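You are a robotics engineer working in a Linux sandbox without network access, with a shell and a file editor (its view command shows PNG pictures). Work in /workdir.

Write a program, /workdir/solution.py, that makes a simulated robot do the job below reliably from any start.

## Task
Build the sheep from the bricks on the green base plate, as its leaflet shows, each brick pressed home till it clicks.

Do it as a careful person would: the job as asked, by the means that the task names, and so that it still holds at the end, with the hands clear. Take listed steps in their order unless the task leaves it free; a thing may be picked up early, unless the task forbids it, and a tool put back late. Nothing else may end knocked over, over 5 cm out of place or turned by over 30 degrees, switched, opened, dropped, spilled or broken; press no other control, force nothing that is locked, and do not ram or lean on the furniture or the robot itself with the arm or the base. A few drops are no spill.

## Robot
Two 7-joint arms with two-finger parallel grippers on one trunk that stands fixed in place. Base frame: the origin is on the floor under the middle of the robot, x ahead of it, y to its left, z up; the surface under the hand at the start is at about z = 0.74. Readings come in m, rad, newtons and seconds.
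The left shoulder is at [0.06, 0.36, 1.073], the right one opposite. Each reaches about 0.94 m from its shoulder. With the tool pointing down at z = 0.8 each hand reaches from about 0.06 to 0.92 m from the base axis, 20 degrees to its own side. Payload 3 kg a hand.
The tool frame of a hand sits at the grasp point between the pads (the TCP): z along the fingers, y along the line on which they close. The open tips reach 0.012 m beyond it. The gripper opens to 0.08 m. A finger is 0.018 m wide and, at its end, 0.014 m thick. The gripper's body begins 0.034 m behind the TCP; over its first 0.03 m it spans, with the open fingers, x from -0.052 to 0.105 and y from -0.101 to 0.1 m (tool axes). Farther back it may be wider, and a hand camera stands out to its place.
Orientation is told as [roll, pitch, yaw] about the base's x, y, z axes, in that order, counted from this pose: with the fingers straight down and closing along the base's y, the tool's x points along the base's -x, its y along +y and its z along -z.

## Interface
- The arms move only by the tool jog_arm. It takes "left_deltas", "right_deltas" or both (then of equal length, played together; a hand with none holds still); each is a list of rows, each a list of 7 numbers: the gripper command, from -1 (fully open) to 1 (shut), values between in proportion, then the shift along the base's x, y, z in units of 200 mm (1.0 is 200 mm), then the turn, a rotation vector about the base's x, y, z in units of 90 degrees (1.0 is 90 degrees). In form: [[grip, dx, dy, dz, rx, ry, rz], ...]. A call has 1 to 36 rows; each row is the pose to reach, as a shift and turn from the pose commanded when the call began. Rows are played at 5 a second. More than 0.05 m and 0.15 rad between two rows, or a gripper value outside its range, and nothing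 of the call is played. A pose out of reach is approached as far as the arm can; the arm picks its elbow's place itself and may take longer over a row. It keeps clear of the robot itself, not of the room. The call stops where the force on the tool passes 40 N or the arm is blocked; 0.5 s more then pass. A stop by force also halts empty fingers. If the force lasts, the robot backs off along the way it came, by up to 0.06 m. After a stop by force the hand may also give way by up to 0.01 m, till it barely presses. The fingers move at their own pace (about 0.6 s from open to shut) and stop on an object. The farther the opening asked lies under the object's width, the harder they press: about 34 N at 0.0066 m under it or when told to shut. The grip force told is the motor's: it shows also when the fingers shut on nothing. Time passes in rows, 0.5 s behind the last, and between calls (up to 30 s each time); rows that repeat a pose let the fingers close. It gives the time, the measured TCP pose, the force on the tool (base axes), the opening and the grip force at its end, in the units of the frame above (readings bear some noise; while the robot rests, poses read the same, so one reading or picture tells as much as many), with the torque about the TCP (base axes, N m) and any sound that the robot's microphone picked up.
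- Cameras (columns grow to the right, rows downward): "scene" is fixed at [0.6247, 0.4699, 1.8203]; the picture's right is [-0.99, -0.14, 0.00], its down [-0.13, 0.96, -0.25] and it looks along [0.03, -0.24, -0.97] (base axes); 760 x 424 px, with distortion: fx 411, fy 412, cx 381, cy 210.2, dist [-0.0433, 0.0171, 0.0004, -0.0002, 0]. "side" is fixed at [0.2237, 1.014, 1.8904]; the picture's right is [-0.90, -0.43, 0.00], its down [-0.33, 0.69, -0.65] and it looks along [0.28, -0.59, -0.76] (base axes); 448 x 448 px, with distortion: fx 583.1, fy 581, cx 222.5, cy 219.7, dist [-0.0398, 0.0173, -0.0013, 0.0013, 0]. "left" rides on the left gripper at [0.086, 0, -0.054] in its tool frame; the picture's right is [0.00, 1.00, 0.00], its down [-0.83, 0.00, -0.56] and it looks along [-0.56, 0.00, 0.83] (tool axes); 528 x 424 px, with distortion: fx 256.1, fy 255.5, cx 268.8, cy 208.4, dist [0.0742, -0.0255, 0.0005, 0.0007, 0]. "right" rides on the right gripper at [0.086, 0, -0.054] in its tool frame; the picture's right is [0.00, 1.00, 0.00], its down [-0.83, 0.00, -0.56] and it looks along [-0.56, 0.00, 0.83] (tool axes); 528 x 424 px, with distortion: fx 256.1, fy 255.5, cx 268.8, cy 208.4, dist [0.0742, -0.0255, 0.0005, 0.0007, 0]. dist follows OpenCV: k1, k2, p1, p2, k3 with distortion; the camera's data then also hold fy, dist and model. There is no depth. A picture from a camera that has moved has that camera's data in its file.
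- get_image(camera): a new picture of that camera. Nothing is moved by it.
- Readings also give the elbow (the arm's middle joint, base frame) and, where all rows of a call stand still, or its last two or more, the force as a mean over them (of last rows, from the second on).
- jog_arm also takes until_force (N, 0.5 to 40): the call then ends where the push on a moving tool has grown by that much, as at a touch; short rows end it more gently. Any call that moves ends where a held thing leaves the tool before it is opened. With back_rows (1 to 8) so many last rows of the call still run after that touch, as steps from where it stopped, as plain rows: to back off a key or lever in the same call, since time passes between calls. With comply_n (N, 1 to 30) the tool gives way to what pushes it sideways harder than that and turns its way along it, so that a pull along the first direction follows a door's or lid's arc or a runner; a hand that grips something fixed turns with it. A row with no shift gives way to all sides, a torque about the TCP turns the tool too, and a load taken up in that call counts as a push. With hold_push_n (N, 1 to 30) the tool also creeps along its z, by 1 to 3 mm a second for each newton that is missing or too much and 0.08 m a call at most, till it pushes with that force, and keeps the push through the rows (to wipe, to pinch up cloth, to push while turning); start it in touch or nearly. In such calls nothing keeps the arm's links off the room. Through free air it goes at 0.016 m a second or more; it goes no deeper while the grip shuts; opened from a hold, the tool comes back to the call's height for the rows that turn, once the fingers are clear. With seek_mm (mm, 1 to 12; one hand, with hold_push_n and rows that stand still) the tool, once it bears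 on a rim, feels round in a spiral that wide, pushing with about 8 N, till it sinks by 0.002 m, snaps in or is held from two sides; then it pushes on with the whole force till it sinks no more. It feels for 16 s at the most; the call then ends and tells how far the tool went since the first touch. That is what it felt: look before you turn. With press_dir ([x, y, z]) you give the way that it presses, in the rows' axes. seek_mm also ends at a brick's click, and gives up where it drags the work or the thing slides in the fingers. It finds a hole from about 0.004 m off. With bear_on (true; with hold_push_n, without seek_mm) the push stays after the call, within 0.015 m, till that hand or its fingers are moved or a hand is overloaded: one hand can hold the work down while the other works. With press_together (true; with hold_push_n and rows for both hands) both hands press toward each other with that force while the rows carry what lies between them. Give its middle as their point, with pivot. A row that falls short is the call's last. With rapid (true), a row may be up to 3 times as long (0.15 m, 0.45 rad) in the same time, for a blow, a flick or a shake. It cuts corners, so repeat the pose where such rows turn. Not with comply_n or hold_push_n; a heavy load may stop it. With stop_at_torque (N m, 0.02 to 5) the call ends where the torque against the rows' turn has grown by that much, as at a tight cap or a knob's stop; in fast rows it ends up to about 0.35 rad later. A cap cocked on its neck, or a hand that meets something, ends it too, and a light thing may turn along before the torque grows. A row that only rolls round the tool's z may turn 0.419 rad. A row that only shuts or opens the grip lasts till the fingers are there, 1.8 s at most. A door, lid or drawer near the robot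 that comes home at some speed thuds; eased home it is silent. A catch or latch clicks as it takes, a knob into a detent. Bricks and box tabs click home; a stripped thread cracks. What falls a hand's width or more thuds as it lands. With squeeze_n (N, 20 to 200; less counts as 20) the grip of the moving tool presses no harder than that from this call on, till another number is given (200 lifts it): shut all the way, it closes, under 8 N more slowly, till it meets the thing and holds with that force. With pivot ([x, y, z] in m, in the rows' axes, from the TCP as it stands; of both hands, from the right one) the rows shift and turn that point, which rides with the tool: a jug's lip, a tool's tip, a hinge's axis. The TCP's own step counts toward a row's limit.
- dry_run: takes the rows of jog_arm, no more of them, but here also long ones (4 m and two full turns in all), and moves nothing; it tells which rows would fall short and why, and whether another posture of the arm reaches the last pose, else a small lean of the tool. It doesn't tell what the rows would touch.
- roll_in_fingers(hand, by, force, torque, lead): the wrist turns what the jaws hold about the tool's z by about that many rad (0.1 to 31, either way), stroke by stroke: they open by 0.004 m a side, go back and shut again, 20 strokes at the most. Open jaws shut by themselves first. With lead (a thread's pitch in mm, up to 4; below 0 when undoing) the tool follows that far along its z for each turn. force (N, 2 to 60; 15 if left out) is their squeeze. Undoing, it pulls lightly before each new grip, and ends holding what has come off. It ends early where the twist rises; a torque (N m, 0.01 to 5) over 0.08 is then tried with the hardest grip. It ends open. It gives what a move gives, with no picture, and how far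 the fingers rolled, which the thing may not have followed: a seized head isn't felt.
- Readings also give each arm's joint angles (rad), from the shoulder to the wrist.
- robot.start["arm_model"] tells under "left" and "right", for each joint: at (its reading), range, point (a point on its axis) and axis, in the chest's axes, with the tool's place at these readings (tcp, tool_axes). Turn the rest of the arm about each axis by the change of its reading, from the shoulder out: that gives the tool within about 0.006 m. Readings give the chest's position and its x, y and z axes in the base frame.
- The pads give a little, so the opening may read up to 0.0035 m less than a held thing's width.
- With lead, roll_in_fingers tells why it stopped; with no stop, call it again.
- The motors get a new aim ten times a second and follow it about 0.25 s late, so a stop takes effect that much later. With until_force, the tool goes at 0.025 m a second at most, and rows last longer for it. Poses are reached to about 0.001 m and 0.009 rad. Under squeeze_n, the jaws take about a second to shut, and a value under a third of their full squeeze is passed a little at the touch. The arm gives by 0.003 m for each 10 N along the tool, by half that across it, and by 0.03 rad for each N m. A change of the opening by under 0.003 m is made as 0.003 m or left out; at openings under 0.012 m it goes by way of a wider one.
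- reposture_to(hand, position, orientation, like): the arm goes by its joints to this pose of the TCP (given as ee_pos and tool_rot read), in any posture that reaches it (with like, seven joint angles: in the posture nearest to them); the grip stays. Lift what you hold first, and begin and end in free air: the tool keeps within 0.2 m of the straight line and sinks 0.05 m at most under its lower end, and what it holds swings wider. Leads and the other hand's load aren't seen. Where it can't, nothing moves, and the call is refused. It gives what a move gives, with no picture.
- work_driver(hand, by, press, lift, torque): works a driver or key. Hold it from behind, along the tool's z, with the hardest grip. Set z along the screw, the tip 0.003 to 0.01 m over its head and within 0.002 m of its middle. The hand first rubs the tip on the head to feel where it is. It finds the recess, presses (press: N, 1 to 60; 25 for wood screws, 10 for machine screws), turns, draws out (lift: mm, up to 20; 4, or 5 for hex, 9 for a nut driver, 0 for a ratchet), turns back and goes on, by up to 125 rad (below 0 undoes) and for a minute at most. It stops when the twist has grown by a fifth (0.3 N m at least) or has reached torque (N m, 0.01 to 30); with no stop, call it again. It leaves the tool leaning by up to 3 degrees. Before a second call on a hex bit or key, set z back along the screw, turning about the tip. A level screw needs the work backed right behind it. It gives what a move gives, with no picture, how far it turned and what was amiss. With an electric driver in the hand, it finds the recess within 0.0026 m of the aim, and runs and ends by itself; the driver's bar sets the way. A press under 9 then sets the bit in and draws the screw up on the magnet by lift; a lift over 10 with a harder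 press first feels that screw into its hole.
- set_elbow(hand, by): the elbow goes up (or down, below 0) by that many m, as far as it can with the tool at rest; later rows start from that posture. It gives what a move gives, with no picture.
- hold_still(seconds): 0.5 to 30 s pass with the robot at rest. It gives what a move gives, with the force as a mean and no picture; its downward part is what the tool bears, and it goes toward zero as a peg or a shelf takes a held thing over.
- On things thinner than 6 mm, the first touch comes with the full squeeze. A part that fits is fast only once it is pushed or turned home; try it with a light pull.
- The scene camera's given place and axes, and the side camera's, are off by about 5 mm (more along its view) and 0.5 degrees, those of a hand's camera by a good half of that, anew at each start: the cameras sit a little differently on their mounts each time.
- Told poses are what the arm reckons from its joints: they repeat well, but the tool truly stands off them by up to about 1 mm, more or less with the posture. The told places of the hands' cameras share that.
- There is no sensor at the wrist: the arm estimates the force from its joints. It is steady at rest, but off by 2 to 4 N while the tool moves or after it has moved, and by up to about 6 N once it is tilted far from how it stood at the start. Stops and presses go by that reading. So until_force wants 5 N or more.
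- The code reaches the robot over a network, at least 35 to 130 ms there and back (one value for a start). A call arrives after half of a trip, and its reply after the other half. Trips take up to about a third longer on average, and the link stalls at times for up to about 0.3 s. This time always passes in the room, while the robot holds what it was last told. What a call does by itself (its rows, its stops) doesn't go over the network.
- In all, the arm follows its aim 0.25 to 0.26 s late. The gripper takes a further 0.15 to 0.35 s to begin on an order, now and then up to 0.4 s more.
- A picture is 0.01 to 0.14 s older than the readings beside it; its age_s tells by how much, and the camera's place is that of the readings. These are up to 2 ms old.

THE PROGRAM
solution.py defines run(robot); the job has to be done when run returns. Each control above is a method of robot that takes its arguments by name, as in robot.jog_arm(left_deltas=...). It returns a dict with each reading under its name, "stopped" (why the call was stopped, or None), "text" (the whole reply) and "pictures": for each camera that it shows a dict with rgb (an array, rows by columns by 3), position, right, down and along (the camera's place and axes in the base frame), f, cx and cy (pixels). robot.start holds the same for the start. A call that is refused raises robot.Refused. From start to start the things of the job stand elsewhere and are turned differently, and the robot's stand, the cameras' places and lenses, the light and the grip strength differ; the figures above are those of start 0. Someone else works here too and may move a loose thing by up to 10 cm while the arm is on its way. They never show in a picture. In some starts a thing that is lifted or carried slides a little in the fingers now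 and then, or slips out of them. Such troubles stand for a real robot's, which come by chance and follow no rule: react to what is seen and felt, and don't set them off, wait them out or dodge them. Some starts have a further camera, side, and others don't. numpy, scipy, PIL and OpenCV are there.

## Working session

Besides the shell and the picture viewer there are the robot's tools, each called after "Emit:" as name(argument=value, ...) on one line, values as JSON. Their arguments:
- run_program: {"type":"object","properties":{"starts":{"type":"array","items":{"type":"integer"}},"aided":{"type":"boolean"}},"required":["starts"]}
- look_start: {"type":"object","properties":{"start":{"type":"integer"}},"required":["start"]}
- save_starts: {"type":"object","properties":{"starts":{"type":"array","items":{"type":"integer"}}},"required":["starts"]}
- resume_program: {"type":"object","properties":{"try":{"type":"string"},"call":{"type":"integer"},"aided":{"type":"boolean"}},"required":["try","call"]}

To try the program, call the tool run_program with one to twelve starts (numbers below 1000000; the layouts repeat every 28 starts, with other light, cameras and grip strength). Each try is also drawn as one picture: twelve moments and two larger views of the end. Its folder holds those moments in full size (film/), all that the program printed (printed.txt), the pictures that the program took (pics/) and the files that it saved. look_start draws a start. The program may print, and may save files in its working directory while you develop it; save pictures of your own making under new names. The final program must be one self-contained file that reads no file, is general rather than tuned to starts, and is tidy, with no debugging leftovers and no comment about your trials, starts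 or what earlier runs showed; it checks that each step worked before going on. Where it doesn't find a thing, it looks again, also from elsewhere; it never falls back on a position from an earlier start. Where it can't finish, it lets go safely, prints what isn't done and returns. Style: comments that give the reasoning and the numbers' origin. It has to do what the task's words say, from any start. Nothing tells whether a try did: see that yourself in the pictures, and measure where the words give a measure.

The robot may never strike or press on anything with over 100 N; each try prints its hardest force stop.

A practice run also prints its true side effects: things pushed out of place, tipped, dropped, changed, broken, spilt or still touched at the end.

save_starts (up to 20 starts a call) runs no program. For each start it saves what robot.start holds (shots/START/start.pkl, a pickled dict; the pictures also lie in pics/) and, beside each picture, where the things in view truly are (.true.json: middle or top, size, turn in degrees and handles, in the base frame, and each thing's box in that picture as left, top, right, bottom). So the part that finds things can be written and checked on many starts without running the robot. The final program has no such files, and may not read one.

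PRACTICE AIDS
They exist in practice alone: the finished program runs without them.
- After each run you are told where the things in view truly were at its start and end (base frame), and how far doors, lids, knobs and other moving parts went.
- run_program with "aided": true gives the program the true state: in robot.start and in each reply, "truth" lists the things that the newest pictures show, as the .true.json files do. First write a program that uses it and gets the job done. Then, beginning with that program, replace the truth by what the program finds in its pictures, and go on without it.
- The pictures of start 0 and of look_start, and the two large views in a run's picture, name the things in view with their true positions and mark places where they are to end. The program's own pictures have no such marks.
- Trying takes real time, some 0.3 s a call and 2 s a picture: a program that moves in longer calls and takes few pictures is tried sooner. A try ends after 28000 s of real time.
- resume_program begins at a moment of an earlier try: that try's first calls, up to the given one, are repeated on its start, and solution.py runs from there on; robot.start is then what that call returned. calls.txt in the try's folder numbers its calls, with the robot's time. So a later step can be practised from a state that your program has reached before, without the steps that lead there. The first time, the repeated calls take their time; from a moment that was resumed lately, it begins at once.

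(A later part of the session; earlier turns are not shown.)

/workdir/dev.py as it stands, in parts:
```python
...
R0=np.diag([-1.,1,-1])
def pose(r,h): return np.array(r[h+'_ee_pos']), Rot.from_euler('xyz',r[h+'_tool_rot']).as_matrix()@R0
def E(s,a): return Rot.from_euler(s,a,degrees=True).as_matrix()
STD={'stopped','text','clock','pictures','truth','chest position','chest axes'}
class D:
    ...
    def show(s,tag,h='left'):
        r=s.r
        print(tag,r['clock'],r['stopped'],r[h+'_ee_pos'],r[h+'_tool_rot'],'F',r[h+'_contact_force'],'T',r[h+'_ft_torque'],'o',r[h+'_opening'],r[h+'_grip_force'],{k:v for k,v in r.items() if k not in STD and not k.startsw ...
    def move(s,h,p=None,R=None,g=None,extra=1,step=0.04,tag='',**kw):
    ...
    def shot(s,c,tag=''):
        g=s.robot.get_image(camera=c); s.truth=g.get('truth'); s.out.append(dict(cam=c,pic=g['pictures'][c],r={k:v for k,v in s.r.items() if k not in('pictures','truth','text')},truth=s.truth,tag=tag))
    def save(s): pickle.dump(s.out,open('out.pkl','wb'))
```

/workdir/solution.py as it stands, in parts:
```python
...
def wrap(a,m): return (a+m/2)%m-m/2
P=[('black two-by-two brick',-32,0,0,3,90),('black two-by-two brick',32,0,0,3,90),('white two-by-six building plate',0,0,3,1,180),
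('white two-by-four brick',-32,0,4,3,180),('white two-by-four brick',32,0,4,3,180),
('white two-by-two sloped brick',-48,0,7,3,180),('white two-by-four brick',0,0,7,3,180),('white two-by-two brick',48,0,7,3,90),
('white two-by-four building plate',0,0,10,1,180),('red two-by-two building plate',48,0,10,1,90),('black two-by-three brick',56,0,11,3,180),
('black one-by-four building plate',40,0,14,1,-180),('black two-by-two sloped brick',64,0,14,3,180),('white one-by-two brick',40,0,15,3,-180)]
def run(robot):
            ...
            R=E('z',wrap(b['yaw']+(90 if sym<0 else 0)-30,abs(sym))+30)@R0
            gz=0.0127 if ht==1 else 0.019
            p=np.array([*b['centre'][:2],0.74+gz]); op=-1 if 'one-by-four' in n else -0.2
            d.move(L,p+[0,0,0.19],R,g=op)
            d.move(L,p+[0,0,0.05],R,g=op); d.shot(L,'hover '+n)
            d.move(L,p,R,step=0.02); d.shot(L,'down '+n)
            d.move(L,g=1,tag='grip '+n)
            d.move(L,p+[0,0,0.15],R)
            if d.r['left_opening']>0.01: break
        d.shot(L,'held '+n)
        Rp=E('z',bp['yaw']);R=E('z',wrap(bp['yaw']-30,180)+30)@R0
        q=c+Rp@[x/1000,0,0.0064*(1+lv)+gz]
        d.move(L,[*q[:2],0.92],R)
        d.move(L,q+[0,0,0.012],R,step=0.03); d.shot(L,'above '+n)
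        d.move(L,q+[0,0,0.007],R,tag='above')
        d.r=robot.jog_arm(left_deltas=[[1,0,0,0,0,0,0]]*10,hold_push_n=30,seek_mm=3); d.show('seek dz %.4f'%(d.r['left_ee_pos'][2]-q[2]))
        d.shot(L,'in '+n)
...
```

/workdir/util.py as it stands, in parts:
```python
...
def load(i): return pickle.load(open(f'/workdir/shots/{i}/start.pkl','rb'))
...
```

```bash
mkdir -p /workdir/src; cd /workdir
cat > src/a_geom.py <<'E'
import itertools

import cv2
import numpy as np
from scipy.spatial import ConvexHull
from scipy.spatial.transform import Rotation

# ----------------------------------------------------------------------------
# Frames (4 x 4 matrices; metres and radians throughout)
# ----------------------------------------------------------------------------


def frame(xyz=(0, 0, 0), turn=(0, 0, 0)):
    """A frame from its origin and a rotation vector."""
    t = np.eye(4)
    t[:3, :3] = cv2.Rodrigues(np.array(turn, float))[0]
    t[:3, 3] = xyz
    return t


def flat(x, y, z, yaw):
    return frame((x, y, z), (0, 0, yaw))


def inverse(t):
    r = np.eye(4)
    r[:3, :3] = t[:3, :3].T
    r[:3, 3] = -t[:3, :3].T @ t[:3, 3]
    return r


def apply(t, points):
    return np.asarray(points) @ t[:3, :3].T + t[:3, 3]


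def rotvec(t):
    return Rotation.from_matrix(t[:3, :3]).as_rotvec()


def yaw_of(t):
    return np.arctan2(t[1, 0], t[0, 0])


def wrap(angle, period=2 * np.pi):
    return (angle + period / 2) % period - period / 2


def raised(t, height):
    return frame((0, 0, height)) @ t


def box(x, y, z):
    """Corners of a box from its (low, high) extents."""
    return np.array(list(itertools.product(x, y, z)), float)


class Solid:
    """A convex body: its corners and the planes that bound it."""

    def __init__(self, corners, planes=None):
        self.corners = np.asarray(corners, float)
        if planes is None:
            planes = np.unique(ConvexHull(self.corners).equations.round(7), axis=0)
        self.planes = planes

    def moved(self, t):
        return Solid(apply(t, self.corners), self.planes @ inverse(t))

    def gap(self, points):
        """How far each point lies outside (a lower bound; below 0 inside)."""
        return (points @ self.planes[:, :3].T + self.planes[:, 3]).max(axis=1)

    def hides(self, points, eye, margin):
        """Which points the body, grown by margin, hides from the eye."""
        out = points @ self.planes[:, :3].T + self.planes[:, 3] - margin
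        rate = (eye - points) @ self.planes[:, :3].T
        cross = -out / np.where(np.abs(rate) < 1e-12, 1e-12, rate)
        enter = np.where(rate < 0, cross, 0).max(axis=1)
        leave = np.where(rate >= 0, cross, 1).min(axis=1)
        return np.maximum(enter, 0) < leave


# ----------------------------------------------------------------------------
# The bricks
# ----------------------------------------------------------------------------

PITCH = 0.016         # from stud to stud
LAYER = 0.0064        # a plate's height; a brick has three
PLAY = 0.0001         # a wall stands this far inside the stud grid
STUD_HEIGHT = 0.0044
STUD_RADIUS = 0.0047
HOLE_RADIUS = 0.0030
SLOPE_LIP = 0.0036    # the upright strip at the foot of a slope


class Model:
    """Bodies, studs and the edges a camera can see, in a frame of their own.

    An edge is a run of sample points with tangents.
    """

    def __init__(self, solids, studs, points, tangents):
        self.solids, self.studs = solids, studs
        self.points, self.tangents = points, tangents

    def moved(self, t):
        return Model([s.moved(t) for s in self.solids], apply(t, self.studs),
                     apply(t, self.points), self.tangents @ t[:3, :3].T)

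    def __add__(self, other):
        return Model(self.solids + other.solids, np.vstack([self.studs, other.studs]),
                     np.vstack([self.points, other.points]),
                     np.vstack([self.tangents, other.tangents]))

    def seen_edges(self, eye, blockers=()):
        """The edge samples in sight of the eye; blockers are other solids."""
        points, tangents = self.points, self.tangents
        for solids, margin in ((self.solids, -0.00015), (blockers, 0.0005)):
            for solid in solids:
                keep = ~solid.hides(points, eye, margin)
                points, tangents = points[keep], tangents[keep]
        # A stud hides a point if the line of sight passes it below its top.
        sight = eye - points
        if len(self.studs) and len(points) and sight[:, 2].min() > 0:
            run = sight[:, None, :2] / sight[:, None, 2:]
            away = self.studs[None] - points[:, None]
            rise = (away[..., :2] * run).sum(-1) / np.maximum((run ** 2).sum(-1), 1e-9)
            top = away[..., 2] + STUD_HEIGHT
            rise = np.clip(rise, np.maximum(away[..., 2], 0), top)
            miss = np.linalg.norm(away[..., :2] - run * rise[..., None], axis=-1)
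            keep = ~((miss < STUD_RADIUS + 0.0003) & (top > 0.0005)).any(axis=1)
            points, tangents = points[keep], tangents[keep]
        return points, tangents


def line_samples(a, b):
    """A sample each millimetre, sparing the corners, where edges meet."""
    a, b = np.array(a, float), np.array(b, float)
    length = np.linalg.norm(b - a)
    along = np.arange(0.001, length - 0.0008, 0.001)[:, None]
    return a + along * (b - a) / length, np.tile((b - a) / length, (len(along), 1))


def circle_samples(middle, radius, count):
    angle = (np.arange(count) + 0.5) * 2 * np.pi / count
    cos, sin, zero = np.cos(angle), np.sin(angle), np.zeros(count)
    return middle + radius * np.c_[cos, sin, zero], np.c_[-sin, cos, zero]


class Shape:
    """A kind of brick. Its frame sits in the middle of its underside, x along
    its length; a slope falls toward +x."""

    def __init__(self, long, wide, layers, form="box"):
        self.form, self.height = form, layers * LAYER
        self.half = np.array([long, wide]) * PITCH / 2 - PLAY
        # The turn after which the shape looks the same again.
        self.period = 2 * np.pi / (1 if form == "slope" else 4 if long == wide else 2)
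        (hx, hy), h = self.half, self.height
        columns = (np.arange(long) - (long - 1) / 2) * PITCH
        rows = (np.arange(wide) - (wide - 1) / 2) * PITCH
        if form == "round":
            edges = [circle_samples(np.array([0, 0, z]), hx, 96) for z in (0, h)]
            corners = np.vstack([circle_samples(np.array([0, 0, z]), hx, 24)[0] for z in (0, h)])
        else:
            side = [(-hx, 0), (hx, 0), (hx, h), (-hx, h)]
            if form == "slope":
                side[2:3] = [(hx, SLOPE_LIP), (0, h)]
                columns = columns[:1]
            corners = [(x, y, z) for x, z in side for y in (-hy, hy)]
            edges = [line_samples((x, -hy, z), (x, hy, z)) for x, z in side]
            for (x0, z0), (x1, z1) in zip(side, side[1:] + side[:1]):
                edges += [line_samples((x0, y, z0), (x1, y, z1)) for y in (-hy, hy)]
        studs = np.array([(x, y, h) for x in columns for y in rows])
        edges += [circle_samples(s + (0, 0, STUD_HEIGHT), HOLE_RADIUS, 16) for s in studs]
        self.model = Model([Solid(corners)], studs, np.vstack([e[0] for e in edges]),
                           np.vstack([e[1] for e in edges]))
        ring = np.vstack([circle_samples(np.array([0, 0, z]), STUD_RADIUS, 8)[0]
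                          for z in (0, STUD_HEIGHT)])
        self.outlines = [self.model.solids[0].corners] + [s + ring for s in studs]
        self.hull = Solid(np.vstack(self.outlines))


BASE = ("green", "10x6 base plate")
SHAPES = {
    "10x6 base plate": Shape(10, 6, 1),
    "2x2 brick": Shape(2, 2, 3), "2x3 brick": Shape(3, 2, 3), "2x4 brick": Shape(4, 2, 3),
    "1x2 brick": Shape(2, 1, 3), "slope": Shape(2, 2, 3, "slope"),
    "round brick": Shape(2, 2, 3, "round"), "2x2 plate": Shape(2, 2, 1),
    "2x4 plate": Shape(4, 2, 1), "2x6 plate": Shape(6, 2, 1), "1x4 plate": Shape(4, 1, 1),
}


class Step:
    """One brick of the leaflet and its seat in the base plate's frame."""

    def __init__(self, colour, shape, x, y, layer, quarter_turns=0):
        self.kind, self.shape = (colour, shape), SHAPES[shape]
        self.name = f"{colour} {shape}"
        self.seat = flat(x * PITCH, y * PITCH, (1 + layer) * LAYER, quarter_turns * np.pi / 2)


# The leaflet's steps 2 to 10, in its order (step 1 is the base plate). A brick's
# middle is counted in studs from the plate's middle, x toward the sheep's head,
# and its underside in plate heights above the plate.
SHEEP = [
    Step("black", "2x2 brick", -2, 0, 0),       # 2: hind legs
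    Step("black", "2x2 brick", 2, 0, 0),        #    forelegs
    Step("white", "2x6 plate", 0, 0, 3),        # 3: belly
    Step("white", "2x4 brick", -2, 0, 4),       # 4: lower body
    Step("white", "2x4 brick", 2, 0, 4),
    Step("white", "slope", -3, 0, 7, 2),        # 5: rump, falling to the rear
    Step("white", "2x4 brick", 0, 0, 7),        #    upper body
    Step("white", "2x2 brick", 3, 0, 7),
    Step("white", "2x4 plate", 0, 0, 10),       # 6: back
    Step("red", "2x2 plate", 3, 0, 10),         #    collar
    Step("black", "2x3 brick", 3.5, 0, 11),     # 7: head
    Step("black", "1x4 plate", 2.5, 0, 14, 1),  # 8: ears
    Step("black", "slope", 4, 0, 14),           #    face, falling to the front
    Step("white", "1x2 brick", 2.5, 0, 15, 1),  # 9: tuft
    Step("yellow", "round brick", -4, -2, 0),   # 10: on the corner by the rump
]
KINDS = sorted({step.kind for step in SHEEP}) + [BASE]


def built_model(count):
    """The base plate with the first count bricks on it."""
    model = SHAPES[BASE[1]].model
    for step in SHEEP[:count]:
        model = model + step.shape.model.moved(step.seat)
    return model


# ----------------------------------------------------------------------------
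# The hand (tool axes: z along the fingers, y across the jaws, the camera at +x)
# ----------------------------------------------------------------------------

TIP = 0.012           # the fingertips reach this far beyond the tool's origin
FULL_OPENING = 0.08


def finger_solids(opening):
    """Each finger as its pad and the shank that flares out above it."""
    solids = []
    for side in (-1, 1):
        y = side * (opening / 2 + np.array([0, 0.0145, 0.006, 0.011, 0.027]))
        solids.append(Solid(box((-0.009, 0.009), y[:2], (-0.007, TIP))))
        solids.append(Solid(np.vstack([box((-0.009, 0.009), (y[2], y[1]), (-0.006,)),
                                       box((-0.011, 0.011), y[3:], (-0.022, -0.04))])))
    return solids
E
cat > src/b_view.py <<'E'


# ----------------------------------------------------------------------------
# Pictures, and fitting models to their edges
# ----------------------------------------------------------------------------


class View:
    """A picture with its camera's frame (x right, y down, z along the view)."""

    def __init__(self, picture, correction=np.eye(4), tool=None, opening=None):
        told = np.eye(4)
        u, _, vt = np.linalg.svd(np.array([picture[k] for k in ("right", "down", "along")]).T)
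        told[:3, :3], told[:3, 3] = u @ vt, picture["position"]
        self.told, self.camera = told, told @ correction
        self.focal = np.array([picture["f"], picture.get("fy", picture["f"])])
        self.centre = np.array([picture["cx"], picture["cy"]])
        self.dist = np.array(picture.get("dist", np.zeros(5)), float)
        self.image = cv2.GaussianBlur(np.asarray(picture["rgb"], np.float32), (0, 0), 0.7)
        self.size = np.array(self.image.shape[1::-1])
        self.tool = tool
        self.fingers = [] if tool is None else [s.moved(tool) for s in finger_solids(opening)]

    @property
    def eye(self):
        return self.camera[:3, 3]

    def pixels(self, local):
        """Pixels of points given in the camera's frame (OpenCV's lens model)."""
        depth = np.maximum(local[..., 2], 1e-3)
        x, y = local[..., 0] / depth, local[..., 1] / depth
        k1, k2, p1, p2, k3 = self.dist
        # The polynomial folds back far outside the picture, so it is capped there.
        r2 = np.minimum(x * x + y * y, 2.0)
        radial = 1 + r2 * (k1 + r2 * (k2 + r2 * k3))
        bent = np.stack([x * radial + 2 * p1 * x * y + p2 * (r2 + 2 * x * x),
                         y * radial + 2 * p2 * x * y + p1 * (r2 + 2 * y * y)], axis=-1)
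        return bent * self.focal + self.centre

    def project(self, points):
        return self.pixels(apply(inverse(self.camera), points))

    def inside(self, pixels, border=3):
        return ((pixels >= border) & (pixels <= self.size - 1 - border)).all(axis=-1)

    def on_level(self, pixels, z):
        """Where the pixels' lines of sight meet the height z."""
        bent = ((np.asarray(pixels, float) - self.centre) / self.focal).reshape(-1, 1, 2)
        plain = cv2.undistortPoints(bent, np.eye(3), self.dist).reshape(-1, 2)
        rays = np.c_[plain, np.ones(len(plain))] @ self.camera[:3, :3].T
        return self.eye + rays * ((z - self.eye[2]) / np.minimum(rays[:, 2], -1e-3))[:, None]

    def edges_of(self, model, pose, blockers=()):
        """The edge samples of a model at this pose that the picture can show."""
        back = inverse(pose)
        others = [s.moved(back) for s in [*self.fingers, *blockers]]
        points, tangents = model.seen_edges(apply(back, self.eye), others)
        keep = self.inside(self.project(apply(pose, points)), 6)
        return points[keep], tangents[keep]

    def across(self, edges, to_camera):
        """Pixels of edge samples, and the directions across the edges there."""
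        points, tangents = edges
        at = self.pixels(apply(to_camera, points))
        along = self.pixels(apply(to_camera, points + 1e-4 * tangents)) - at
        along /= np.maximum(np.linalg.norm(along, axis=1, keepdims=True), 1e-9)
        return at, np.c_[-along[:, 1], along[:, 0]]

    def contrast(self, at, normals, reach):
        """Offsets across each edge (pixels) and the colour's slope at them."""
        offsets = np.arange(-reach - 0.5, reach + 0.6, 0.5)
        spots = at[:, None] + normals[:, None] * offsets[:, None]
        sideways = 0.8 * np.c_[normals[:, 1], -normals[:, 0]][:, None]
        colour = sum(cv2.remap(self.image, (spots + k * sideways).astype(np.float32), None,
                               cv2.INTER_CUBIC, borderMode=cv2.BORDER_REPLICATE)
                     for k in (-1, 0, 1)) / 3
        return offsets[1:-1], np.linalg.norm(colour[:, 2:] - colour[:, :-2], axis=2)


FAINT_EDGE = 5.0  # grey levels a pixel: some five times what the grain gives


def sureness(slope):
    return slope ** 2 / (slope ** 2 + FAINT_EDGE ** 2)


def edge_offsets(view, at, normals, reach):
    """For each sample the offset to the clearest edge nearby, and how sure that is."""
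    offsets, slope = view.contrast(at, normals, np.ceil(reach) + 0.5)
    left, mid, right = slope[:, :-2], slope[:, 1:-1], slope[:, 2:]
    peak = (mid >= left) & (mid > right)
    bend = np.minimum(left - 2 * mid + right, -1e-6)
    where = offsets[1:-1] + np.clip(0.25 * (left - right) / bend, -0.25, 0.25)
    merit = peak * np.sqrt(mid) * sureness(mid) * np.exp(-(where / reach) ** 2)
    best = np.arange(len(at)), merit.argmax(axis=1)
    return where[best], (peak * sureness(mid))[best]


def fit_edges(terms, spread, reaches=(3, 2, 1.5, 1, 1)):
    """Find the parameters that lay model edges on the edges of pictures.

    terms holds (view, edges, function from the parameters to the model's frame
    in the camera's). The parameters start at 0, and spread tells how far each
    is expected to stray from there. Gives them and the share of edge found.
    """
    spread = np.array(spread, float)
    x = np.zeros(len(spread))
    terms = [term for term in terms if len(term[1][0])]
    if not terms:
        return x, 0.0
    for reach in reaches:
        rows, misses, weights = [], [], []
        for view, edges, to_camera in terms:
            now = to_camera(x)
            at, normals = view.across(edges, now)
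            offset, sure = edge_offsets(view, at, normals, reach)
            row = np.zeros((len(at), len(x)))
            for k, nudge in enumerate(np.eye(len(x)) * 1e-5):
                nudged = to_camera(x + nudge)
                if not np.array_equal(nudged, now):
                    shift = view.pixels(apply(nudged, edges[0])) - at
                    row[:, k] = (shift * normals).sum(axis=1) / 1e-5
            rows.append(row)
            misses.append(offset)
            weights.append(sure)
        rows, misses, weights = np.vstack(rows), np.hstack(misses), np.hstack(weights)
        change = np.zeros(len(x))
        for _ in range(6):
            # Cauchy weights shed samples that caught a wrong edge. A sample counts
            # as good to one pixel only, since its neighbours share its error.
            w = weights / (1 + ((misses - rows @ change) / (0.4 * reach)) ** 2)
            change = np.linalg.solve(rows.T @ (rows * w[:, None]) + np.diag(spread ** -2),
                                     rows.T @ (w * misses) - x / spread ** 2)
        x += change
    return x, float(np.mean(weights * np.exp(-((misses - rows @ change) / 0.7) ** 2)))


def best_pose(view, edges, poses):
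    """Of many poses of a model, the one whose edges meet the most contrast."""
    pick = np.linspace(0, len(edges[0]) - 1, min(len(edges[0]), 500)).astype(int)
    if len(pick) == 0:
        return poses[len(poses) // 2]
    points, tangents = edges[0][pick], edges[1][pick]
    to_camera = inverse(view.camera) @ np.array(poses)
    _, normals = view.across((points, tangents), to_camera[len(poses) // 2])
    at = view.pixels(points @ to_camera[:, :3, :3].transpose(0, 2, 1) + to_camera[:, None, :3, 3])
    ahead, behind = (cv2.remap(view.image, (at + k * normals).astype(np.float32), None,
                               cv2.INTER_LINEAR, borderMode=cv2.BORDER_REPLICATE)
                     for k in (0.7, -0.7))
    slope = np.linalg.norm(ahead - behind, axis=2) / 1.4
    return poses[(slope / (slope + 2 * FAINT_EDGE)).mean(axis=1).argmax()]


def steps_within(limit, step):
    count = int(round(limit / step))
    return np.arange(-count, count + 1) * step


def fit_on_table(view, model, pose, shift=0.003, turn=0.05, blockers=()):
    """Refine the pose of a thing that lies on the table; gives it and its quality."""
    edges = view.edges_of(model, pose, blockers)
    pixel = np.linalg.norm(view.eye - pose[:3, 3]) / view.focal[0]
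    size = np.linalg.norm(model.points[:, :2], axis=1).max()
    grid = steps_within(shift, max(pixel, shift / 8))

    def slid(start, x, y, yaw):
        t = frame(turn=(0, 0, yaw)) @ start
        t[:3, 3] = start[:3, 3] + (x, y, 0)
        return t

    turned = [slid(pose, 0, 0, yaw) for yaw in steps_within(turn, max(pixel / size, turn / 6))]
    shifts = np.zeros((len(grid) ** 2, 4, 4))
    shifts[:, :2, 3] = list(itertools.product(grid, grid))
    pose = best_pose(view, edges, (np.array(turned)[:, None] + shifts).reshape(-1, 4, 4))
    back = inverse(view.camera)
    x, quality = fit_edges([(view, view.edges_of(model, pose, blockers),
                             lambda x: back @ slid(pose, *x))], (0.005, 0.005, 0.2), (2, 1.5, 1, 1))
    return slid(pose, *x), quality
E
cat > build.sh <<'E'
#!/bin/bash
cd /workdir; cat src/*.py > main.py
E
chmod +x build.sh; ./build.sh
cat > viz.py <<'E'
import numpy as np, cv2
import main as M
def overlay(view,items,pad=14,sc=4,size=None):
    P=[view.project(M.apply(p,view.edges_of(m,p)[0])) for m,p in items]
    a=np.vstack(P); lo=np.maximum(a.min(0).astype(int)-pad,0); hi=np.minimum(a.max(0).astype(int)+pad,view.size)
    im=view.image[lo[1]:hi[1],lo[0]:hi[0]]
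    if size: sc=size/max(im.shape[:2])
    im=cv2.resize((255*np.clip(im/255,0,1)**0.65).astype(np.uint8),None,fx=sc,fy=sc,interpolation=cv2.INTER_CUBIC)
    for k,p in enumerate(P):
        for u,v in ((p-lo+0.5)*sc-0.5): cv2.circle(im,(int(u*16),int(v*16)),12,[(255,0,0),(255,255,0),(0,255,255)][k%3],-1,cv2.LINE_AA,4)
    im=im[::-1,::-1]
    if size: o=np.zeros((size+2,size+2,3),np.uint8); o[:im.shape[0],:im.shape[1]]=im; im=o
    return np.ascontiguousarray(im)
def sheet(ims,cols,name='pics/a.png'):
    ims=list(ims)
    while len(ims)%cols: ims.append(np.zeros_like(ims[0]))
    cv2.imwrite(name,np.vstack([np.hstack(ims[r:r+cols]) for r in range(0,len(ims),cols)])[:,:,::-1])
NAMES={'two-by-two brick':'2x2 brick','two-by-three brick':'2x3 brick','two-by-four brick':'2x4 brick','one-by-two brick':'1x2 brick','two-by-two sloped brick':'slope','round brick':'round brick','two-by-two building plate':'2x2 plate','two-by-four building plate':'2x4 plate','two-by-six building plate':'2x6 plate','one-by-four building plate':'1x4 plate','base plate':'10x6 base plate'}
def kind(n):
    c,r=n.split(' ',1); return (c,NAMES.get(r))
def tool_of(r,h):
    from scipy.spatial.transform import Rotation as Rot
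    t=np.eye(4); t[:3,:3]=Rot.from_euler('xyz',r[h+'_tool_rot']).as_matrix()@np.diag([-1.,1,-1]); t[:3,3]=r[h+'_ee_pos']; return t
E
cat dev.py > solution.py; cat >> solution.py <<'E'
def run(robot):
    d=D(robot); T=robot.start['truth']; L='left'; cam=np.array([0.086,0,-0.054])
    d.move('right',[0.35,-0.45,1.05],R0)
    c=np.array(T[0]['centre']); c[2]=0.74
    R=E('y',34)@R0
    for x,y in ((0.6,0.62),(0.6,0.3),(0.6,-0.02)):
        d.move(L,np.array([x,y,1.14])-R@cam,R,tag='survey'); d.shot(L,'survey')
    for yaw,tilt,h in ((90,0,0.07),(0,0,0.07),(0,0,0.13),(0,25,0.07),(-90,0,0.07),(-170,0,0.07),(-170,25,0.07),(-45,0,0.04)):
        R=E('z',yaw)@E('y',tilt)@R0
        d.move(L,c+[0,0,h],R,tag='cal'); d.shot(L,'cal')
    # touch the table beside the plate
    d.move(L,c+[0,0,0.1],R0); 
    C=np.array([t['centre'][:2] for t in T])
    for g in ((0.42,0.4),(0.7,0.3),(0.55,0.0)):
        G=np.array([(g[0]+a,g[1]+b) for a in np.arange(-.1,.1,.01) for b in np.arange(-.1,.1,.01)])
        dd=np.linalg.norm(G[:,None]-C,axis=2); dd[:,0]-=0.06; p=G[dd.min(1).argmax()]
        d.move(L,[*p,0.85],R0,g=0.5); d.move(L,[*p,0.757],R0)
        for k in range(4):
            d.r=robot.jog_arm(left_deltas=[[0.5,0,0,-(0.004 if k==0 else 0.002)/0.2,0,0,0]]*4); d.show('touch')
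        d.shot(L,'touch'); d.move(L,[*p,0.85],R0)
    d.save()
E
```

```text
(no output)
```

Emit:
run_program(starts=[1,18], aided=true)

```text
start 1: the program ran to its end; ended at 73 s after 48 calls; force stops 0; side effects: none; picture: runs/008_start1/film.png
truly, at the start (base frame, m): green base plate middle [0.492, 0.226, 0.745], turned 120.0 degrees; black two-by-two brick middle [0.632, 0.223, 0.752], turned 120.0 degrees; black two-by-two brick middle [0.699, 0.241, 0.752], turned -117.0 degrees; white two-by-six building plate middle [0.676, 0.44, 0.745], turned 19.0 degrees; white two-by-four brick middle [0.733, 0.346, 0.752], turned 14.0 degrees; white two-by-four brick middle [0.653, 0.518, 0.752], turned 139.0 degrees; white two-by-four brick middle [0.596, 0.062, 0.752], turned -89.0 degrees; white two-by-two sloped brick middle [0.85, 0.645, 0.752], turned 74.0 degrees; white two-by-two brick middle [0.75, 0.059, 0.752], turned 36.0 degrees; white two-by-four building plate middle [0.653, 0.606, 0.745], turned 114.0 degrees; red two-by-two building plate middle [0.474, 0.047, 0.745], turned 102.0 degrees; black two-by-three brick middle [0.643, 0.339, 0.752], turned 18.0 degrees; black one-by-four building plate middle [0.526, 0.456, 0.745], turned 91.0 degrees; black two-by-two sloped brick middle [0.746, 0.139, 0.752], turned 57.0 degrees; white one-by-two brick middle [0.473, 0.444, 0.752], turned 165.0 degrees; yellow round brick middle [0.873, -0.01, 0.752], turned 66.0 degrees
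truly, at the end (base frame, m): green base plate middle [0.492, 0.226, 0.745], turned 120.0 degrees; black two-by-two brick middle [0.632, 0.223, 0.752], turned 120.0 degrees; black two-by-two brick middle [0.699, 0.241, 0.752], turned -117.0 degrees; white two-by-six building plate middle [0.676, 0.44, 0.745], turned 19.0 degrees; white two-by-four brick middle [0.733, 0.346, 0.752], turned 14.0 degrees; white two-by-four brick middle [0.653, 0.518, 0.752], turned 139.0 degrees; white two-by-four brick middle [0.596, 0.062, 0.752], turned -89.0 degrees; white two-by-two sloped brick middle [0.85, 0.645, 0.752], turned 74.0 degrees; white two-by-two brick middle [0.75, 0.059, 0.752], turned 36.0 degrees; white two-by-four building plate middle [0.653, 0.606, 0.745], turned 114.0 degrees; red two-by-two building plate middle [0.474, 0.047, 0.745], turned 102.0 degrees; black two-by-three brick middle [0.643, 0.339, 0.752], turned 18.0 degrees; black one-by-four building plate middle [0.526, 0.456, 0.745], turned 91.0 degrees; black two-by-two sloped brick middle [0.746, 0.139, 0.752], turned 57.0 degrees; white one-by-two brick middle [0.473, 0.444, 0.752], turned 165.0 degrees; yellow round brick middle [0.873, -0.01, 0.752], turned 66.0 degrees
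{'left hand out of reach, approached as far as the arm can': 'row 7 (row 7: the arm is stretched; short by 0.008 m and 0.0 rad)'}
cal 14.8 None [0.4918, 0.226, 0.8108] [0.005, 0.0, 1.574] F [0.0, -0.3, 1.8] T [0.05, -0.09, 0.08] o 0.0799 0.1 {}
cal 18.5 None [0.4924, 0.2259, 0.8089] [-0.004, -0.002, 0.003] F [-0.2, -0.1, 0.5] T [0.01, -0.11, 0.05] o 0.0799 0.1 {}
cal 19.9 None [0.4915, 0.2268, 0.8701] [-0.003, -0.003, -0.002] F [-0.1, -0.8, -0.9] T [0.03, -0.07, 0.01] o 0.0799 0.0 {}
cal 21.6 None [0.4916, 0.2258, 0.8104] [0.0, 0.44, -0.003] F [-1.1, -0.2, 2.1] T [-0.01, -0.36, -0.02] o 0.0799 0.1 {}
cal 25.3 None [0.4927, 0.2262, 0.8099] [0.0, -0.002, -1.571] F [-0.8, -1.3, 0.5] T [0.13, -0.18, 0.03] o 0.0799 0.1 {}
cal 28.7 None [0.492, 0.2256, 0.8098] [-0.002, 0.005, -2.969] F [0.1, -1.4, 0.7] T [0.1, -0.13, 0.03] o 0.0799 0.0 {}
cal 30.5 None [0.492, 0.2258, 0.8094] [0.007, 0.433, -2.958] F [0.1, -1.3, 1.5] T [0.06, 0.05, 0.14] o 0.0799 0.1 {}
cal 35.2 None [0.4917, 0.226, 0.7801] [-0.002, 0.005, -0.791] F [0.2, 0.2, 2.5] T [-0.03, -0.13, 0.04] o 0.0799 0.0 {}
touch 43.5 None [0.3204, 0.3796, 0.7537] [-0.002, 0.002, -0.002] F [1.0, 0.5, 2.4] T [-0.14, 0.05, 0.07] o 0.0201 0.1 {}
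touch 44.9 None [0.3202, 0.3793, 0.7524] [0.0, 0.0, 0.0] F [-0.1, -1.0, 4.9] T [0.01, -0.07, 0.06] o 0.0201 0.1 {}
touch 46.3 None [0.3202, 0.3793, 0.7524] [0.0, 0.0, 0.0] F [-0.6, -2.1, 12.7] T [0.01, -0.08, 0.06] o 0.0197 0.0 {}
touch 47.8 None [0.3202, 0.3793, 0.7524] [0.0, 0.0, 0.0] F [-0.8, -3.0, 19.4] T [-0.02, -0.05, 0.04] o 0.0197 0.1 {}
touch 55.5 None [0.7897, 0.27, 0.753] [0.002, -0.002, -0.001] F [-0.7, -0.2, 1.5] T [-0.07, -0.13, 0.13] o 0.0201 0.1 {}
touch 57.0 None [0.7898, 0.2698, 0.7523] [0.0, -0.002, -0.001] F [-1.5, 0.6, 4.1] T [-0.17, -0.09, 0.13] o 0.0201 0.0 {}
touch 58.4 None [0.7898, 0.2698, 0.7523] [0.0, -0.002, -0.001] F [-2.9, 1.1, 7.3] T [-0.21, -0.05, 0.13] o 0.0201 0.0 {}
touch 59.8 None [0.7898, 0.2698, 0.7523] [0.0, 0.0, -0.001] F [-4.7, 1.3, 11.1] T [-0.18, 0.01, 0.12] o 0.0201 0.0 {}
touch 67.0 None [0.6395, -0.0999, 0.7526] [-0.004, 0.0, 0.0] F [-0.3, -0.8, 1.9] T [0.04, -0.19, 0.1] o 0.0201 0.0 {}
touch 68.4 None [0.6395, -0.1001, 0.7521] [-0.002, 0.0, 0.0] F [-0.9, -0.2, 4.9] T [0.1, -0.13, 0.13] o 0.0201 0.1 {}
touch 69.8 None [0.6395, -0.1003, 0.7521] [-0.002, 0.0, 0.0] F [-2.2, 0.8, 7.9] T [0.16, -0.13, 0.12] o 0.0201 0.7 {}
touch 71.2 None [0.6395, -0.1004, 0.7521] [0.0, 0.0, 0.0] F [-3.8, 1.8, 11.8] T [0.19, -0.09, 0.1] o 0.0204 1.1 {}

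start 18: the program ran to its end; ended at 72 s after 48 calls; force stops 0; side effects: none; picture: runs/008_start18/film.png
truly, at the start (base frame, m): green base plate middle [0.58, 0.29, 0.745], turned -81.0 degrees; black two-by-two brick middle [0.428, 0.638, 0.752], turned 140.0 degrees; black two-by-two brick middle [0.666, 0.427, 0.752], turned -39.0 degrees; white two-by-six building plate middle [0.408, 0.048, 0.745], turned 71.0 degrees; white two-by-four brick middle [0.65, 0.61, 0.752], turned -108.0 degrees; white two-by-four brick middle [0.457, 0.412, 0.752], turned 160.0 degrees; white two-by-four brick middle [0.633, 0.114, 0.752], turned -27.0 degrees; white two-by-two sloped brick middle [0.683, 0.247, 0.752], turned -144.0 degrees; white two-by-two brick middle [0.635, -0.113, 0.752], turned -173.0 degrees; white two-by-four building plate middle [0.756, 0.301, 0.745], turned -11.0 degrees; red two-by-two building plate middle [0.786, 0.034, 0.745], turned 5.0 degrees; black two-by-three brick middle [0.408, 0.278, 0.752], turned 108.0 degrees; black one-by-four building plate middle [0.507, 0.575, 0.745], turned -163.0 degrees; black two-by-two sloped brick middle [0.72, 0.107, 0.752], turned 125.0 degrees; white one-by-two brick middle [0.752, 0.494, 0.752], turned -50.0 degrees; yellow round brick middle [0.51, 0.032, 0.752], turned -66.0 degrees
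truly, at the end (base frame, m): green base plate middle [0.58, 0.29, 0.745], turned -81.0 degrees; black two-by-two brick middle [0.428, 0.638, 0.752], turned 140.0 degrees; black two-by-two brick middle [0.666, 0.427, 0.752], turned -39.0 degrees; white two-by-six building plate middle [0.408, 0.048, 0.745], turned 71.0 degrees; white two-by-four brick middle [0.65, 0.61, 0.752], turned -108.0 degrees; white two-by-four brick middle [0.457, 0.412, 0.752], turned 160.0 degrees; white two-by-four brick middle [0.633, 0.114, 0.752], turned -27.0 degrees; white two-by-two sloped brick middle [0.683, 0.247, 0.752], turned -144.0 degrees; white two-by-two brick middle [0.635, -0.113, 0.752], turned -173.0 degrees; white two-by-four building plate middle [0.756, 0.301, 0.745], turned -11.0 degrees; red two-by-two building plate middle [0.786, 0.034, 0.745], turned 5.0 degrees; black two-by-three brick middle [0.408, 0.278, 0.752], turned 108.0 degrees; black one-by-four building plate middle [0.507, 0.575, 0.745], turned -163.0 degrees; black two-by-two sloped brick middle [0.72, 0.107, 0.752], turned 125.0 degrees; white one-by-two brick middle [0.752, 0.494, 0.752], turned -50.0 degrees; yellow round brick middle [0.51, 0.032, 0.752], turned -66.0 degrees
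0.02, -0.1, -0.01] o 0.0799 0.0 {'left hand out of reach, approached as far as the arm can': 'row 7 (row 7: the arm is stretched; short by 0.009 m and 0.0 rad)'}
cal 14.5 None [0.5793, 0.2903, 0.8105] [-0.003, 0.0, 1.571] F [0.1, -0.6, 0.6] T [0.17, -0.09, 0.08] o 0.0799 0.1 {}
cal 18.1 None [0.5805, 0.2902, 0.8101] [0.004, 0.0, -0.009] F [0.6, 1.2, 1.0] T [-0.08, -0.01, -0.02] o 0.0799 0.1 {}
cal 19.4 None [0.5796, 0.2898, 0.8694] [0.004, 0.0, 0.002] F [1.5, 0.8, -0.3] T [-0.2, 0.12, 0.0] o 0.0799 0.0 {}
cal 21.0 None [0.5798, 0.2904, 0.8102] [0.0, 0.438, 0.008] F [-0.7, 1.2, 0.9] T [0.04, -0.24, 0.14] o 0.0799 0.0 {}
cal 24.6 None [0.5807, 0.2898, 0.8103] [0.0, 0.0, -1.576] F [0.4, 0.1, 0.9] T [0.03, -0.07, 0.0] o 0.0799 0.1 {}
cal 27.8 None [0.58, 0.2899, 0.8093] [-0.005, -0.002, -2.966] F [0.4, -0.2, 1.3] T [0.08, -0.18, 0.03] o 0.0799 0.1 {}
cal 29.5 None [0.5797, 0.2897, 0.8103] [0.004, 0.441, -2.963] F [-0.2, 0.6, 1.9] T [-0.02, -0.03, -0.04] o 0.0799 0.1 {}
cal 34.1 None [0.58, 0.2906, 0.7801] [0.0, -0.003, -0.787] F [-0.5, 0.1, 1.4] T [-0.01, -0.27, 0.02] o 0.0799 0.1 {}
touch 43.2 None [0.3199, 0.4906, 0.7531] [0.0, 0.0, -0.005] F [1.4, 0.3, 1.7] T [0.2, 0.03, 0.03] o 0.0197 0.1 {}
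touch 44.6 None [0.3198, 0.4908, 0.7523] [0.0, 0.0, -0.005] F [1.3, 0.0, 6.3] T [0.07, -0.05, 0.21] o 0.0197 0.0 {}
touch 46.0 None [0.3198, 0.4908, 0.7523] [0.0, 0.0, -0.005] F [1.4, -1.3, 12.5] T [0.08, -0.02, 0.2] o 0.0197 0.0 {}
touch 47.3 None [0.3198, 0.4909, 0.7523] [0.0, 0.0, -0.005] F [1.5, -2.0, 19.2] T [0.02, -0.01, 0.2] o 0.0197 0.0 {}
touch 55.0 None [0.7914, 0.1999, 0.7543] [-0.004, 0.0, -0.002] F [0.0, 0.2, 1.7] T [0.03, -0.11, 0.15] o 0.0197 0.1 {}
touch 56.4 None [0.7916, 0.1998, 0.7524] [-0.004, 0.0, -0.002] F [0.5, 0.1, 3.0] T [0.1, -0.22, 0.11] o 0.0197 0.1 {}
touch 57.8 None [0.7916, 0.1997, 0.7523] [-0.002, 0.0, 0.0] F [-1.2, 0.4, 6.2] T [0.16, -0.19, 0.14] o 0.0197 0.2 {}
touch 59.2 None [0.7917, 0.1996, 0.7523] [0.0, 0.0, 0.0] F [-2.9, 0.9, 9.9] T [0.15, -0.12, 0.13] o 0.0197 0.1 {}
touch 66.5 None [0.4505, -0.0995, 0.7527] [0.006, 0.001, 0.0] F [-0.9, -0.7, 3.1] T [0.07, -0.22, 0.28] o 0.0197 0.1 {}
touch 67.8 None [0.4505, -0.0997, 0.7524] [0.004, 0.0, 0.0] F [-1.4, 0.3, 6.0] T [-0.17, -0.27, 0.19] o 0.0197 0.0 {}
touch 69.2 None [0.4505, -0.0998, 0.7524] [0.0, 0.0, 0.0] F [-2.9, 1.6, 10.5] T [-0.19, -0.26, 0.18] o 0.0194 0.0 {}
touch 70.6 None [0.4505, -0.0998, 0.7523] [0.0, 0.0, 0.0] F [-4.4, 3.5, 15.4] T [-0.2, -0.22, 0.18] o 0.0194 0.1 {}
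```

```bash
cd /workdir; grep -h "touch\|survey" runs/00[89]*/printed.txt | cut -c1-110
```

```text
survey 5.7 None [0.6401, 0.6206, 1.0464] [0.0, 0.595, 0.003] F [-0.9, 0.2, 0.7] T [0.03, -0.26, 0.02] o 0.0799
survey 8.6 None [0.6418, 0.2995, 1.0475] [0.003, 0.595, -0.002] F [-0.9, 0.3, 0.7] T [-0.09, -0.16, -0.01] o 0
survey 10.9 None [0.6401, 0.0277, 1.0473] [-0.005, 0.59, -0.005] F [-1.4, 0.7, 1.7] T [-0.05, -0.3, 0.01] o 0.
touch 43.5 None [0.3204, 0.3796, 0.7537] [-0.002, 0.002, -0.002] F [1.0, 0.5, 2.4] T [-0.14, 0.05, 0.07] o 0.0
touch 44.9 None [0.3202, 0.3793, 0.7524] [0.0, 0.0, 0.0] F [-0.1, -1.0, 4.9] T [0.01, -0.07, 0.06] o 0.0201 0.
touch 46.3 None [0.3202, 0.3793, 0.7524] [0.0, 0.0, 0.0] F [-0.6, -2.1, 12.7] T [0.01, -0.08, 0.06] o 0.0197 0
touch 47.8 None [0.3202, 0.3793, 0.7524] [0.0, 0.0, 0.0] F [-0.8, -3.0, 19.4] T [-0.02, -0.05, 0.04] o 0.0197 
touch 55.5 None [0.7897, 0.27, 0.753] [0.002, -0.002, -0.001] F [-0.7, -0.2, 1.5] T [-0.07, -0.13, 0.13] o 0.0
touch 57.0 None [0.7898, 0.2698, 0.7523] [0.0, -0.002, -0.001] F [-1.5, 0.6, 4.1] T [-0.17, -0.09, 0.13] o 0.0
touch 58.4 None [0.7898, 0.2698, 0.7523] [0.0, -0.002, -0.001] F [-2.9, 1.1, 7.3] T [-0.21, -0.05, 0.13] o 0.0
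touch 59.8 None [0.7898, 0.2698, 0.7523] [0.0, 0.0, -0.001] F [-4.7, 1.3, 11.1] T [-0.18, 0.01, 0.12] o 0.0201
touch 67.0 None [0.6395, -0.0999, 0.7526] [-0.004, 0.0, 0.0] F [-0.3, -0.8, 1.9] T [0.04, -0.19, 0.1] o 0.0201
touch 68.4 None [0.6395, -0.1001, 0.7521] [-0.002, 0.0, 0.0] F [-0.9, -0.2, 4.9] T [0.1, -0.13, 0.13] o 0.0201
touch 69.8 None [0.6395, -0.1003, 0.7521] [-0.002, 0.0, 0.0] F [-2.2, 0.8, 7.9] T [0.16, -0.13, 0.12] o 0.0201
touch 71.2 None [0.6395, -0.1004, 0.7521] [0.0, 0.0, 0.0] F [-3.8, 1.8, 11.8] T [0.19, -0.09, 0.1] o 0.0204 1.
survey 5.6 None [0.6408, 0.62, 1.0477] [-0.004, 0.597, 0.0] F [0.1, 0.3, 0.9] T [0.11, -0.05, 0.08] o 0.0799 0
survey 8.2 None [0.6417, 0.2996, 1.047] [0.006, 0.59, 0.003] F [-0.2, 0.9, -0.4] T [0.02, -0.15, -0.06] o 0.07
survey 10.6 None [0.6407, 0.0293, 1.0461] [0.002, 0.59, 0.001] F [0.3, -0.4, 1.0] T [0.02, -0.1, -0.01] o 0.07
touch 43.2 None [0.3199, 0.4906, 0.7531] [0.0, 0.0, -0.005] F [1.4, 0.3, 1.7] T [0.2, 0.03, 0.03] o 0.0197 0.1
touch 44.6 None [0.3198, 0.4908, 0.7523] [0.0, 0.0, -0.005] F [1.3, 0.0, 6.3] T [0.07, -0.05, 0.21] o 0.0197 0
touch 46.0 None [0.3198, 0.4908, 0.7523] [0.0, 0.0, -0.005] F [1.4, -1.3, 12.5] T [0.08, -0.02, 0.2] o 0.0197 
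touch 47.3 None [0.3198, 0.4909, 0.7523] [0.0, 0.0, -0.005] F [1.5, -2.0, 19.2] T [0.02, -0.01, 0.2] o 0.0197 
touch 55.0 None [0.7914, 0.1999, 0.7543] [-0.004, 0.0, -0.002] F [0.0, 0.2, 1.7] T [0.03, -0.11, 0.15] o 0.019
touch 56.4 None [0.7916, 0.1998, 0.7524] [-0.004, 0.0, -0.002] F [0.5, 0.1, 3.0] T [0.1, -0.22, 0.11] o 0.0197
touch 57.8 None [0.7916, 0.1997, 0.7523] [-0.002, 0.0, 0.0] F [-1.2, 0.4, 6.2] T [0.16, -0.19, 0.14] o 0.0197 
touch 59.2 None [0.7917, 0.1996, 0.7523] [0.0, 0.0, 0.0] F [-2.9, 0.9, 9.9] T [0.15, -0.12, 0.13] o 0.0197 0.1
touch 66.5 None [0.4505, -0.0995, 0.7527] [0.006, 0.001, 0.0] F [-0.9, -0.7, 3.1] T [0.07, -0.22, 0.28] o 0.01
touch 67.8 None [0.4505, -0.0997, 0.7524] [0.004, 0.0, 0.0] F [-1.4, 0.3, 6.0] T [-0.17, -0.27, 0.19] o 0.0197
touch 69.2 None [0.4505, -0.0998, 0.7524] [0.0, 0.0, 0.0] F [-2.9, 1.6, 10.5] T [-0.19, -0.26, 0.18] o 0.0194 
touch 70.6 None [0.4505, -0.0998, 0.7523] [0.0, 0.0, 0.0] F [-4.4, 3.5, 15.4] T [-0.2, -0.22, 0.18] o 0.0194 0
```

```bash
cd /workdir
cat > t_cal.py <<'E'
import pickle,sys,time,numpy as np, main as M
from viz import *
for run in ('008_start1','008_start18'):
    L=[x for x in pickle.load(open(f'runs/{run}/out.pkl','rb')) if x['tag']=='cal']
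    b=L[0]['truth'][0]; P=M.flat(*b['centre'][:2],0.74,np.radians(b['yaw'])); mod=M.built_model(0)
    V=[M.View(x['pic'],tool=tool_of(x['r'],'left'),opening=x['r']['left_opening']) for x in L]
    t=time.time()
    C=[]
    for v in V:
        p,q=M.fit_on_table(v,mod,P,0.007,0.03)
        back=M.inverse(v.camera)
        x,q2=M.fit_edges([(v,v.edges_of(mod,p),lambda x:back@p@M.frame(x[:3],x[3:]))],[.01]*3+[.03]*3)
        p=p@M.frame(x[:3],x[3:]); C.append(back@p)
        print(round(q,2),round(q2,2),((p[:3,3]-P[:3,3])*1000).round(2),np.degrees(M.rotvec(p@M.inverse(P))).round(2), 'mount told',(M.inverse(v.tool)@v.told)[:3,3].round(4))
    print(time.time()-t)
    from scipy.optimize import least_squares
    def res(x):
        Pp=P@M.frame(x[6:9],(0,0,x[9])); o=[]
        for v,c in zip(V,C):
            e=M.inverse(Pp)@v.told@M.frame(x[:3],x[3:6])@c; o.append(np.r_[e[:3,3]*1000,np.degrees(M.rotvec(e))*2])
        return np.concatenate(o)
    s=least_squares(res,np.zeros(10)); print('mount',(s.x[:3]*1000).round(2),np.degrees(s.x[3:6]).round(2),'plate',(s.x[6:9]*1000).round(2),np.degrees(s.x[9]).round(2)); print(res(s.x).reshape(-1,6).round(2))
    if run=='008_start1': ims=[overlay(V[k],[(mod,V[k].camera@C[k])],size=600) for k in (1,7)]
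    else: ims+=[overlay(V[7],[(mod,V[7].camera@C[7])],size=600)]
sheet(ims,3)
E
python3 t_cal.py
```

```text
0.54 0.71 [-0.36  0.94  0.82] [-0.26  0.    0.34] mount told [ 0.0859 -0.0003 -0.0541]
0.5 0.65 [0.49 1.75 0.77] [-0.26  0.04  0.34] mount told [ 0.0862  0.0001 -0.0546]
0.62 0.64 [0.1  1.34 0.31] [-0.35  0.05  0.26] mount told [ 0.0859  0.0002 -0.0545]
0.67 0.76 [0.85 1.56 0.64] [-0.28  0.03  0.4 ] mount told [ 0.0861  0.0005 -0.0546]
0.51 0.71 [1.1  0.51 0.88] [-0.    0.19  0.39] mount told [ 0.0863 -0.     -0.0545]
0.47 0.67 [0.34 0.05 1.  ] [ 0.1  -0.18  0.42] mount told [ 0.0863 -0.0002 -0.0545]
0.65 0.72 [-0.09  0.3   0.69] [-0.   -0.15  0.44] mount told [ 0.0865 -0.0003 -0.0543]
0.37 0.64 [1.25 1.14 0.98] [0.07 0.04 0.31] mount told [ 0.0863  0.0004 -0.0548]
1.4236643314361572
mount [-1.15 -0.92  0.65] [-0.11  0.16  0.  ] plate [ 0.56 -0.71 -0.07] 0.43
[[-0.06 -0.   -0.    0.39  0.13 -0.01]
 [ 0.15 -0.1  -0.04  0.01  0.29 -0.01]
 [ 0.06  0.28 -0.5   0.12  0.43 -0.17]
 [ 0.02 -0.02  0.04 -0.03  0.29 -0.02]
 [-0.17  0.06  0.06  0.21  0.14  0.09]
 [-0.06 -0.02  0.19 -0.11  0.2   0.15]
 [ 0.23 -0.08  0.07  0.05  0.38  0.05]
 [-0.18 -0.12  0.17 -0.32 -0.02 -0.07]]
0.36 0.41 [ 0.01 -1.13  0.27] [-0.48  2.68  0.55] mount told [ 0.0861 -0.0003 -0.0542]
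0.39 0.51 [-1.44 -0.18  1.82] [-0.52 -0.98  0.19] mount told [ 0.0859  0.0002 -0.0545]
0.39 0.58 [-1.93 -0.13  2.96] [-0.12 -0.12  0.32] mount told [ 0.0859  0.0003 -0.0547]
0.44 0.44 [-0.2  -0.29  0.59] [-0.29  0.26  0.38] mount told [ 0.086   0.0004 -0.0548]
0.42 0.49 [-0.44  2.6   0.91] [-0.4 -1.8  0.3] mount told [ 0.0866  0.0004 -0.0545]
0.37 0.49 [1.16 1.43 1.77] [-0.66  0.72  0.58] mount told [ 0.0864 -0.0003 -0.0546]
0.41 0.46 [0.54 2.77 1.31] [ 0.92 -0.62  0.26] mount told [ 0.0868 -0.     -0.054 ]
0.37 0.4 [-2.36  2.09  1.15] [0.09 0.15 0.43] mount told [ 0.0864  0.0004 -0.0543]
1.4047651290893555
mount [-1.66 -0.04  3.38] [ 0.05  0.82 -2.35] plate [-0.73  0.02 -1.67] 2.79
[[ 0.07 -0.38 -0.97 -4.2  -0.45  0.31]
 [ 0.51  0.32  0.6   1.44 -2.6  -0.39]
 [ 0.96 -0.33  1.74 -0.11 -1.52 -0.14]
 [-0.77  0.38 -1.12 -0.54  0.38  0.08]
 [-0.07  0.12 -0.3   2.19 -1.01 -0.17]
 [ 0.03 -0.39  0.54 -1.49  0.23  0.38]
 [-0.02  0.59 -0.42  1.59  0.73 -0.15]
 [-0.72 -0.3  -0.06 -1.41 -0.44  0.08]]
```

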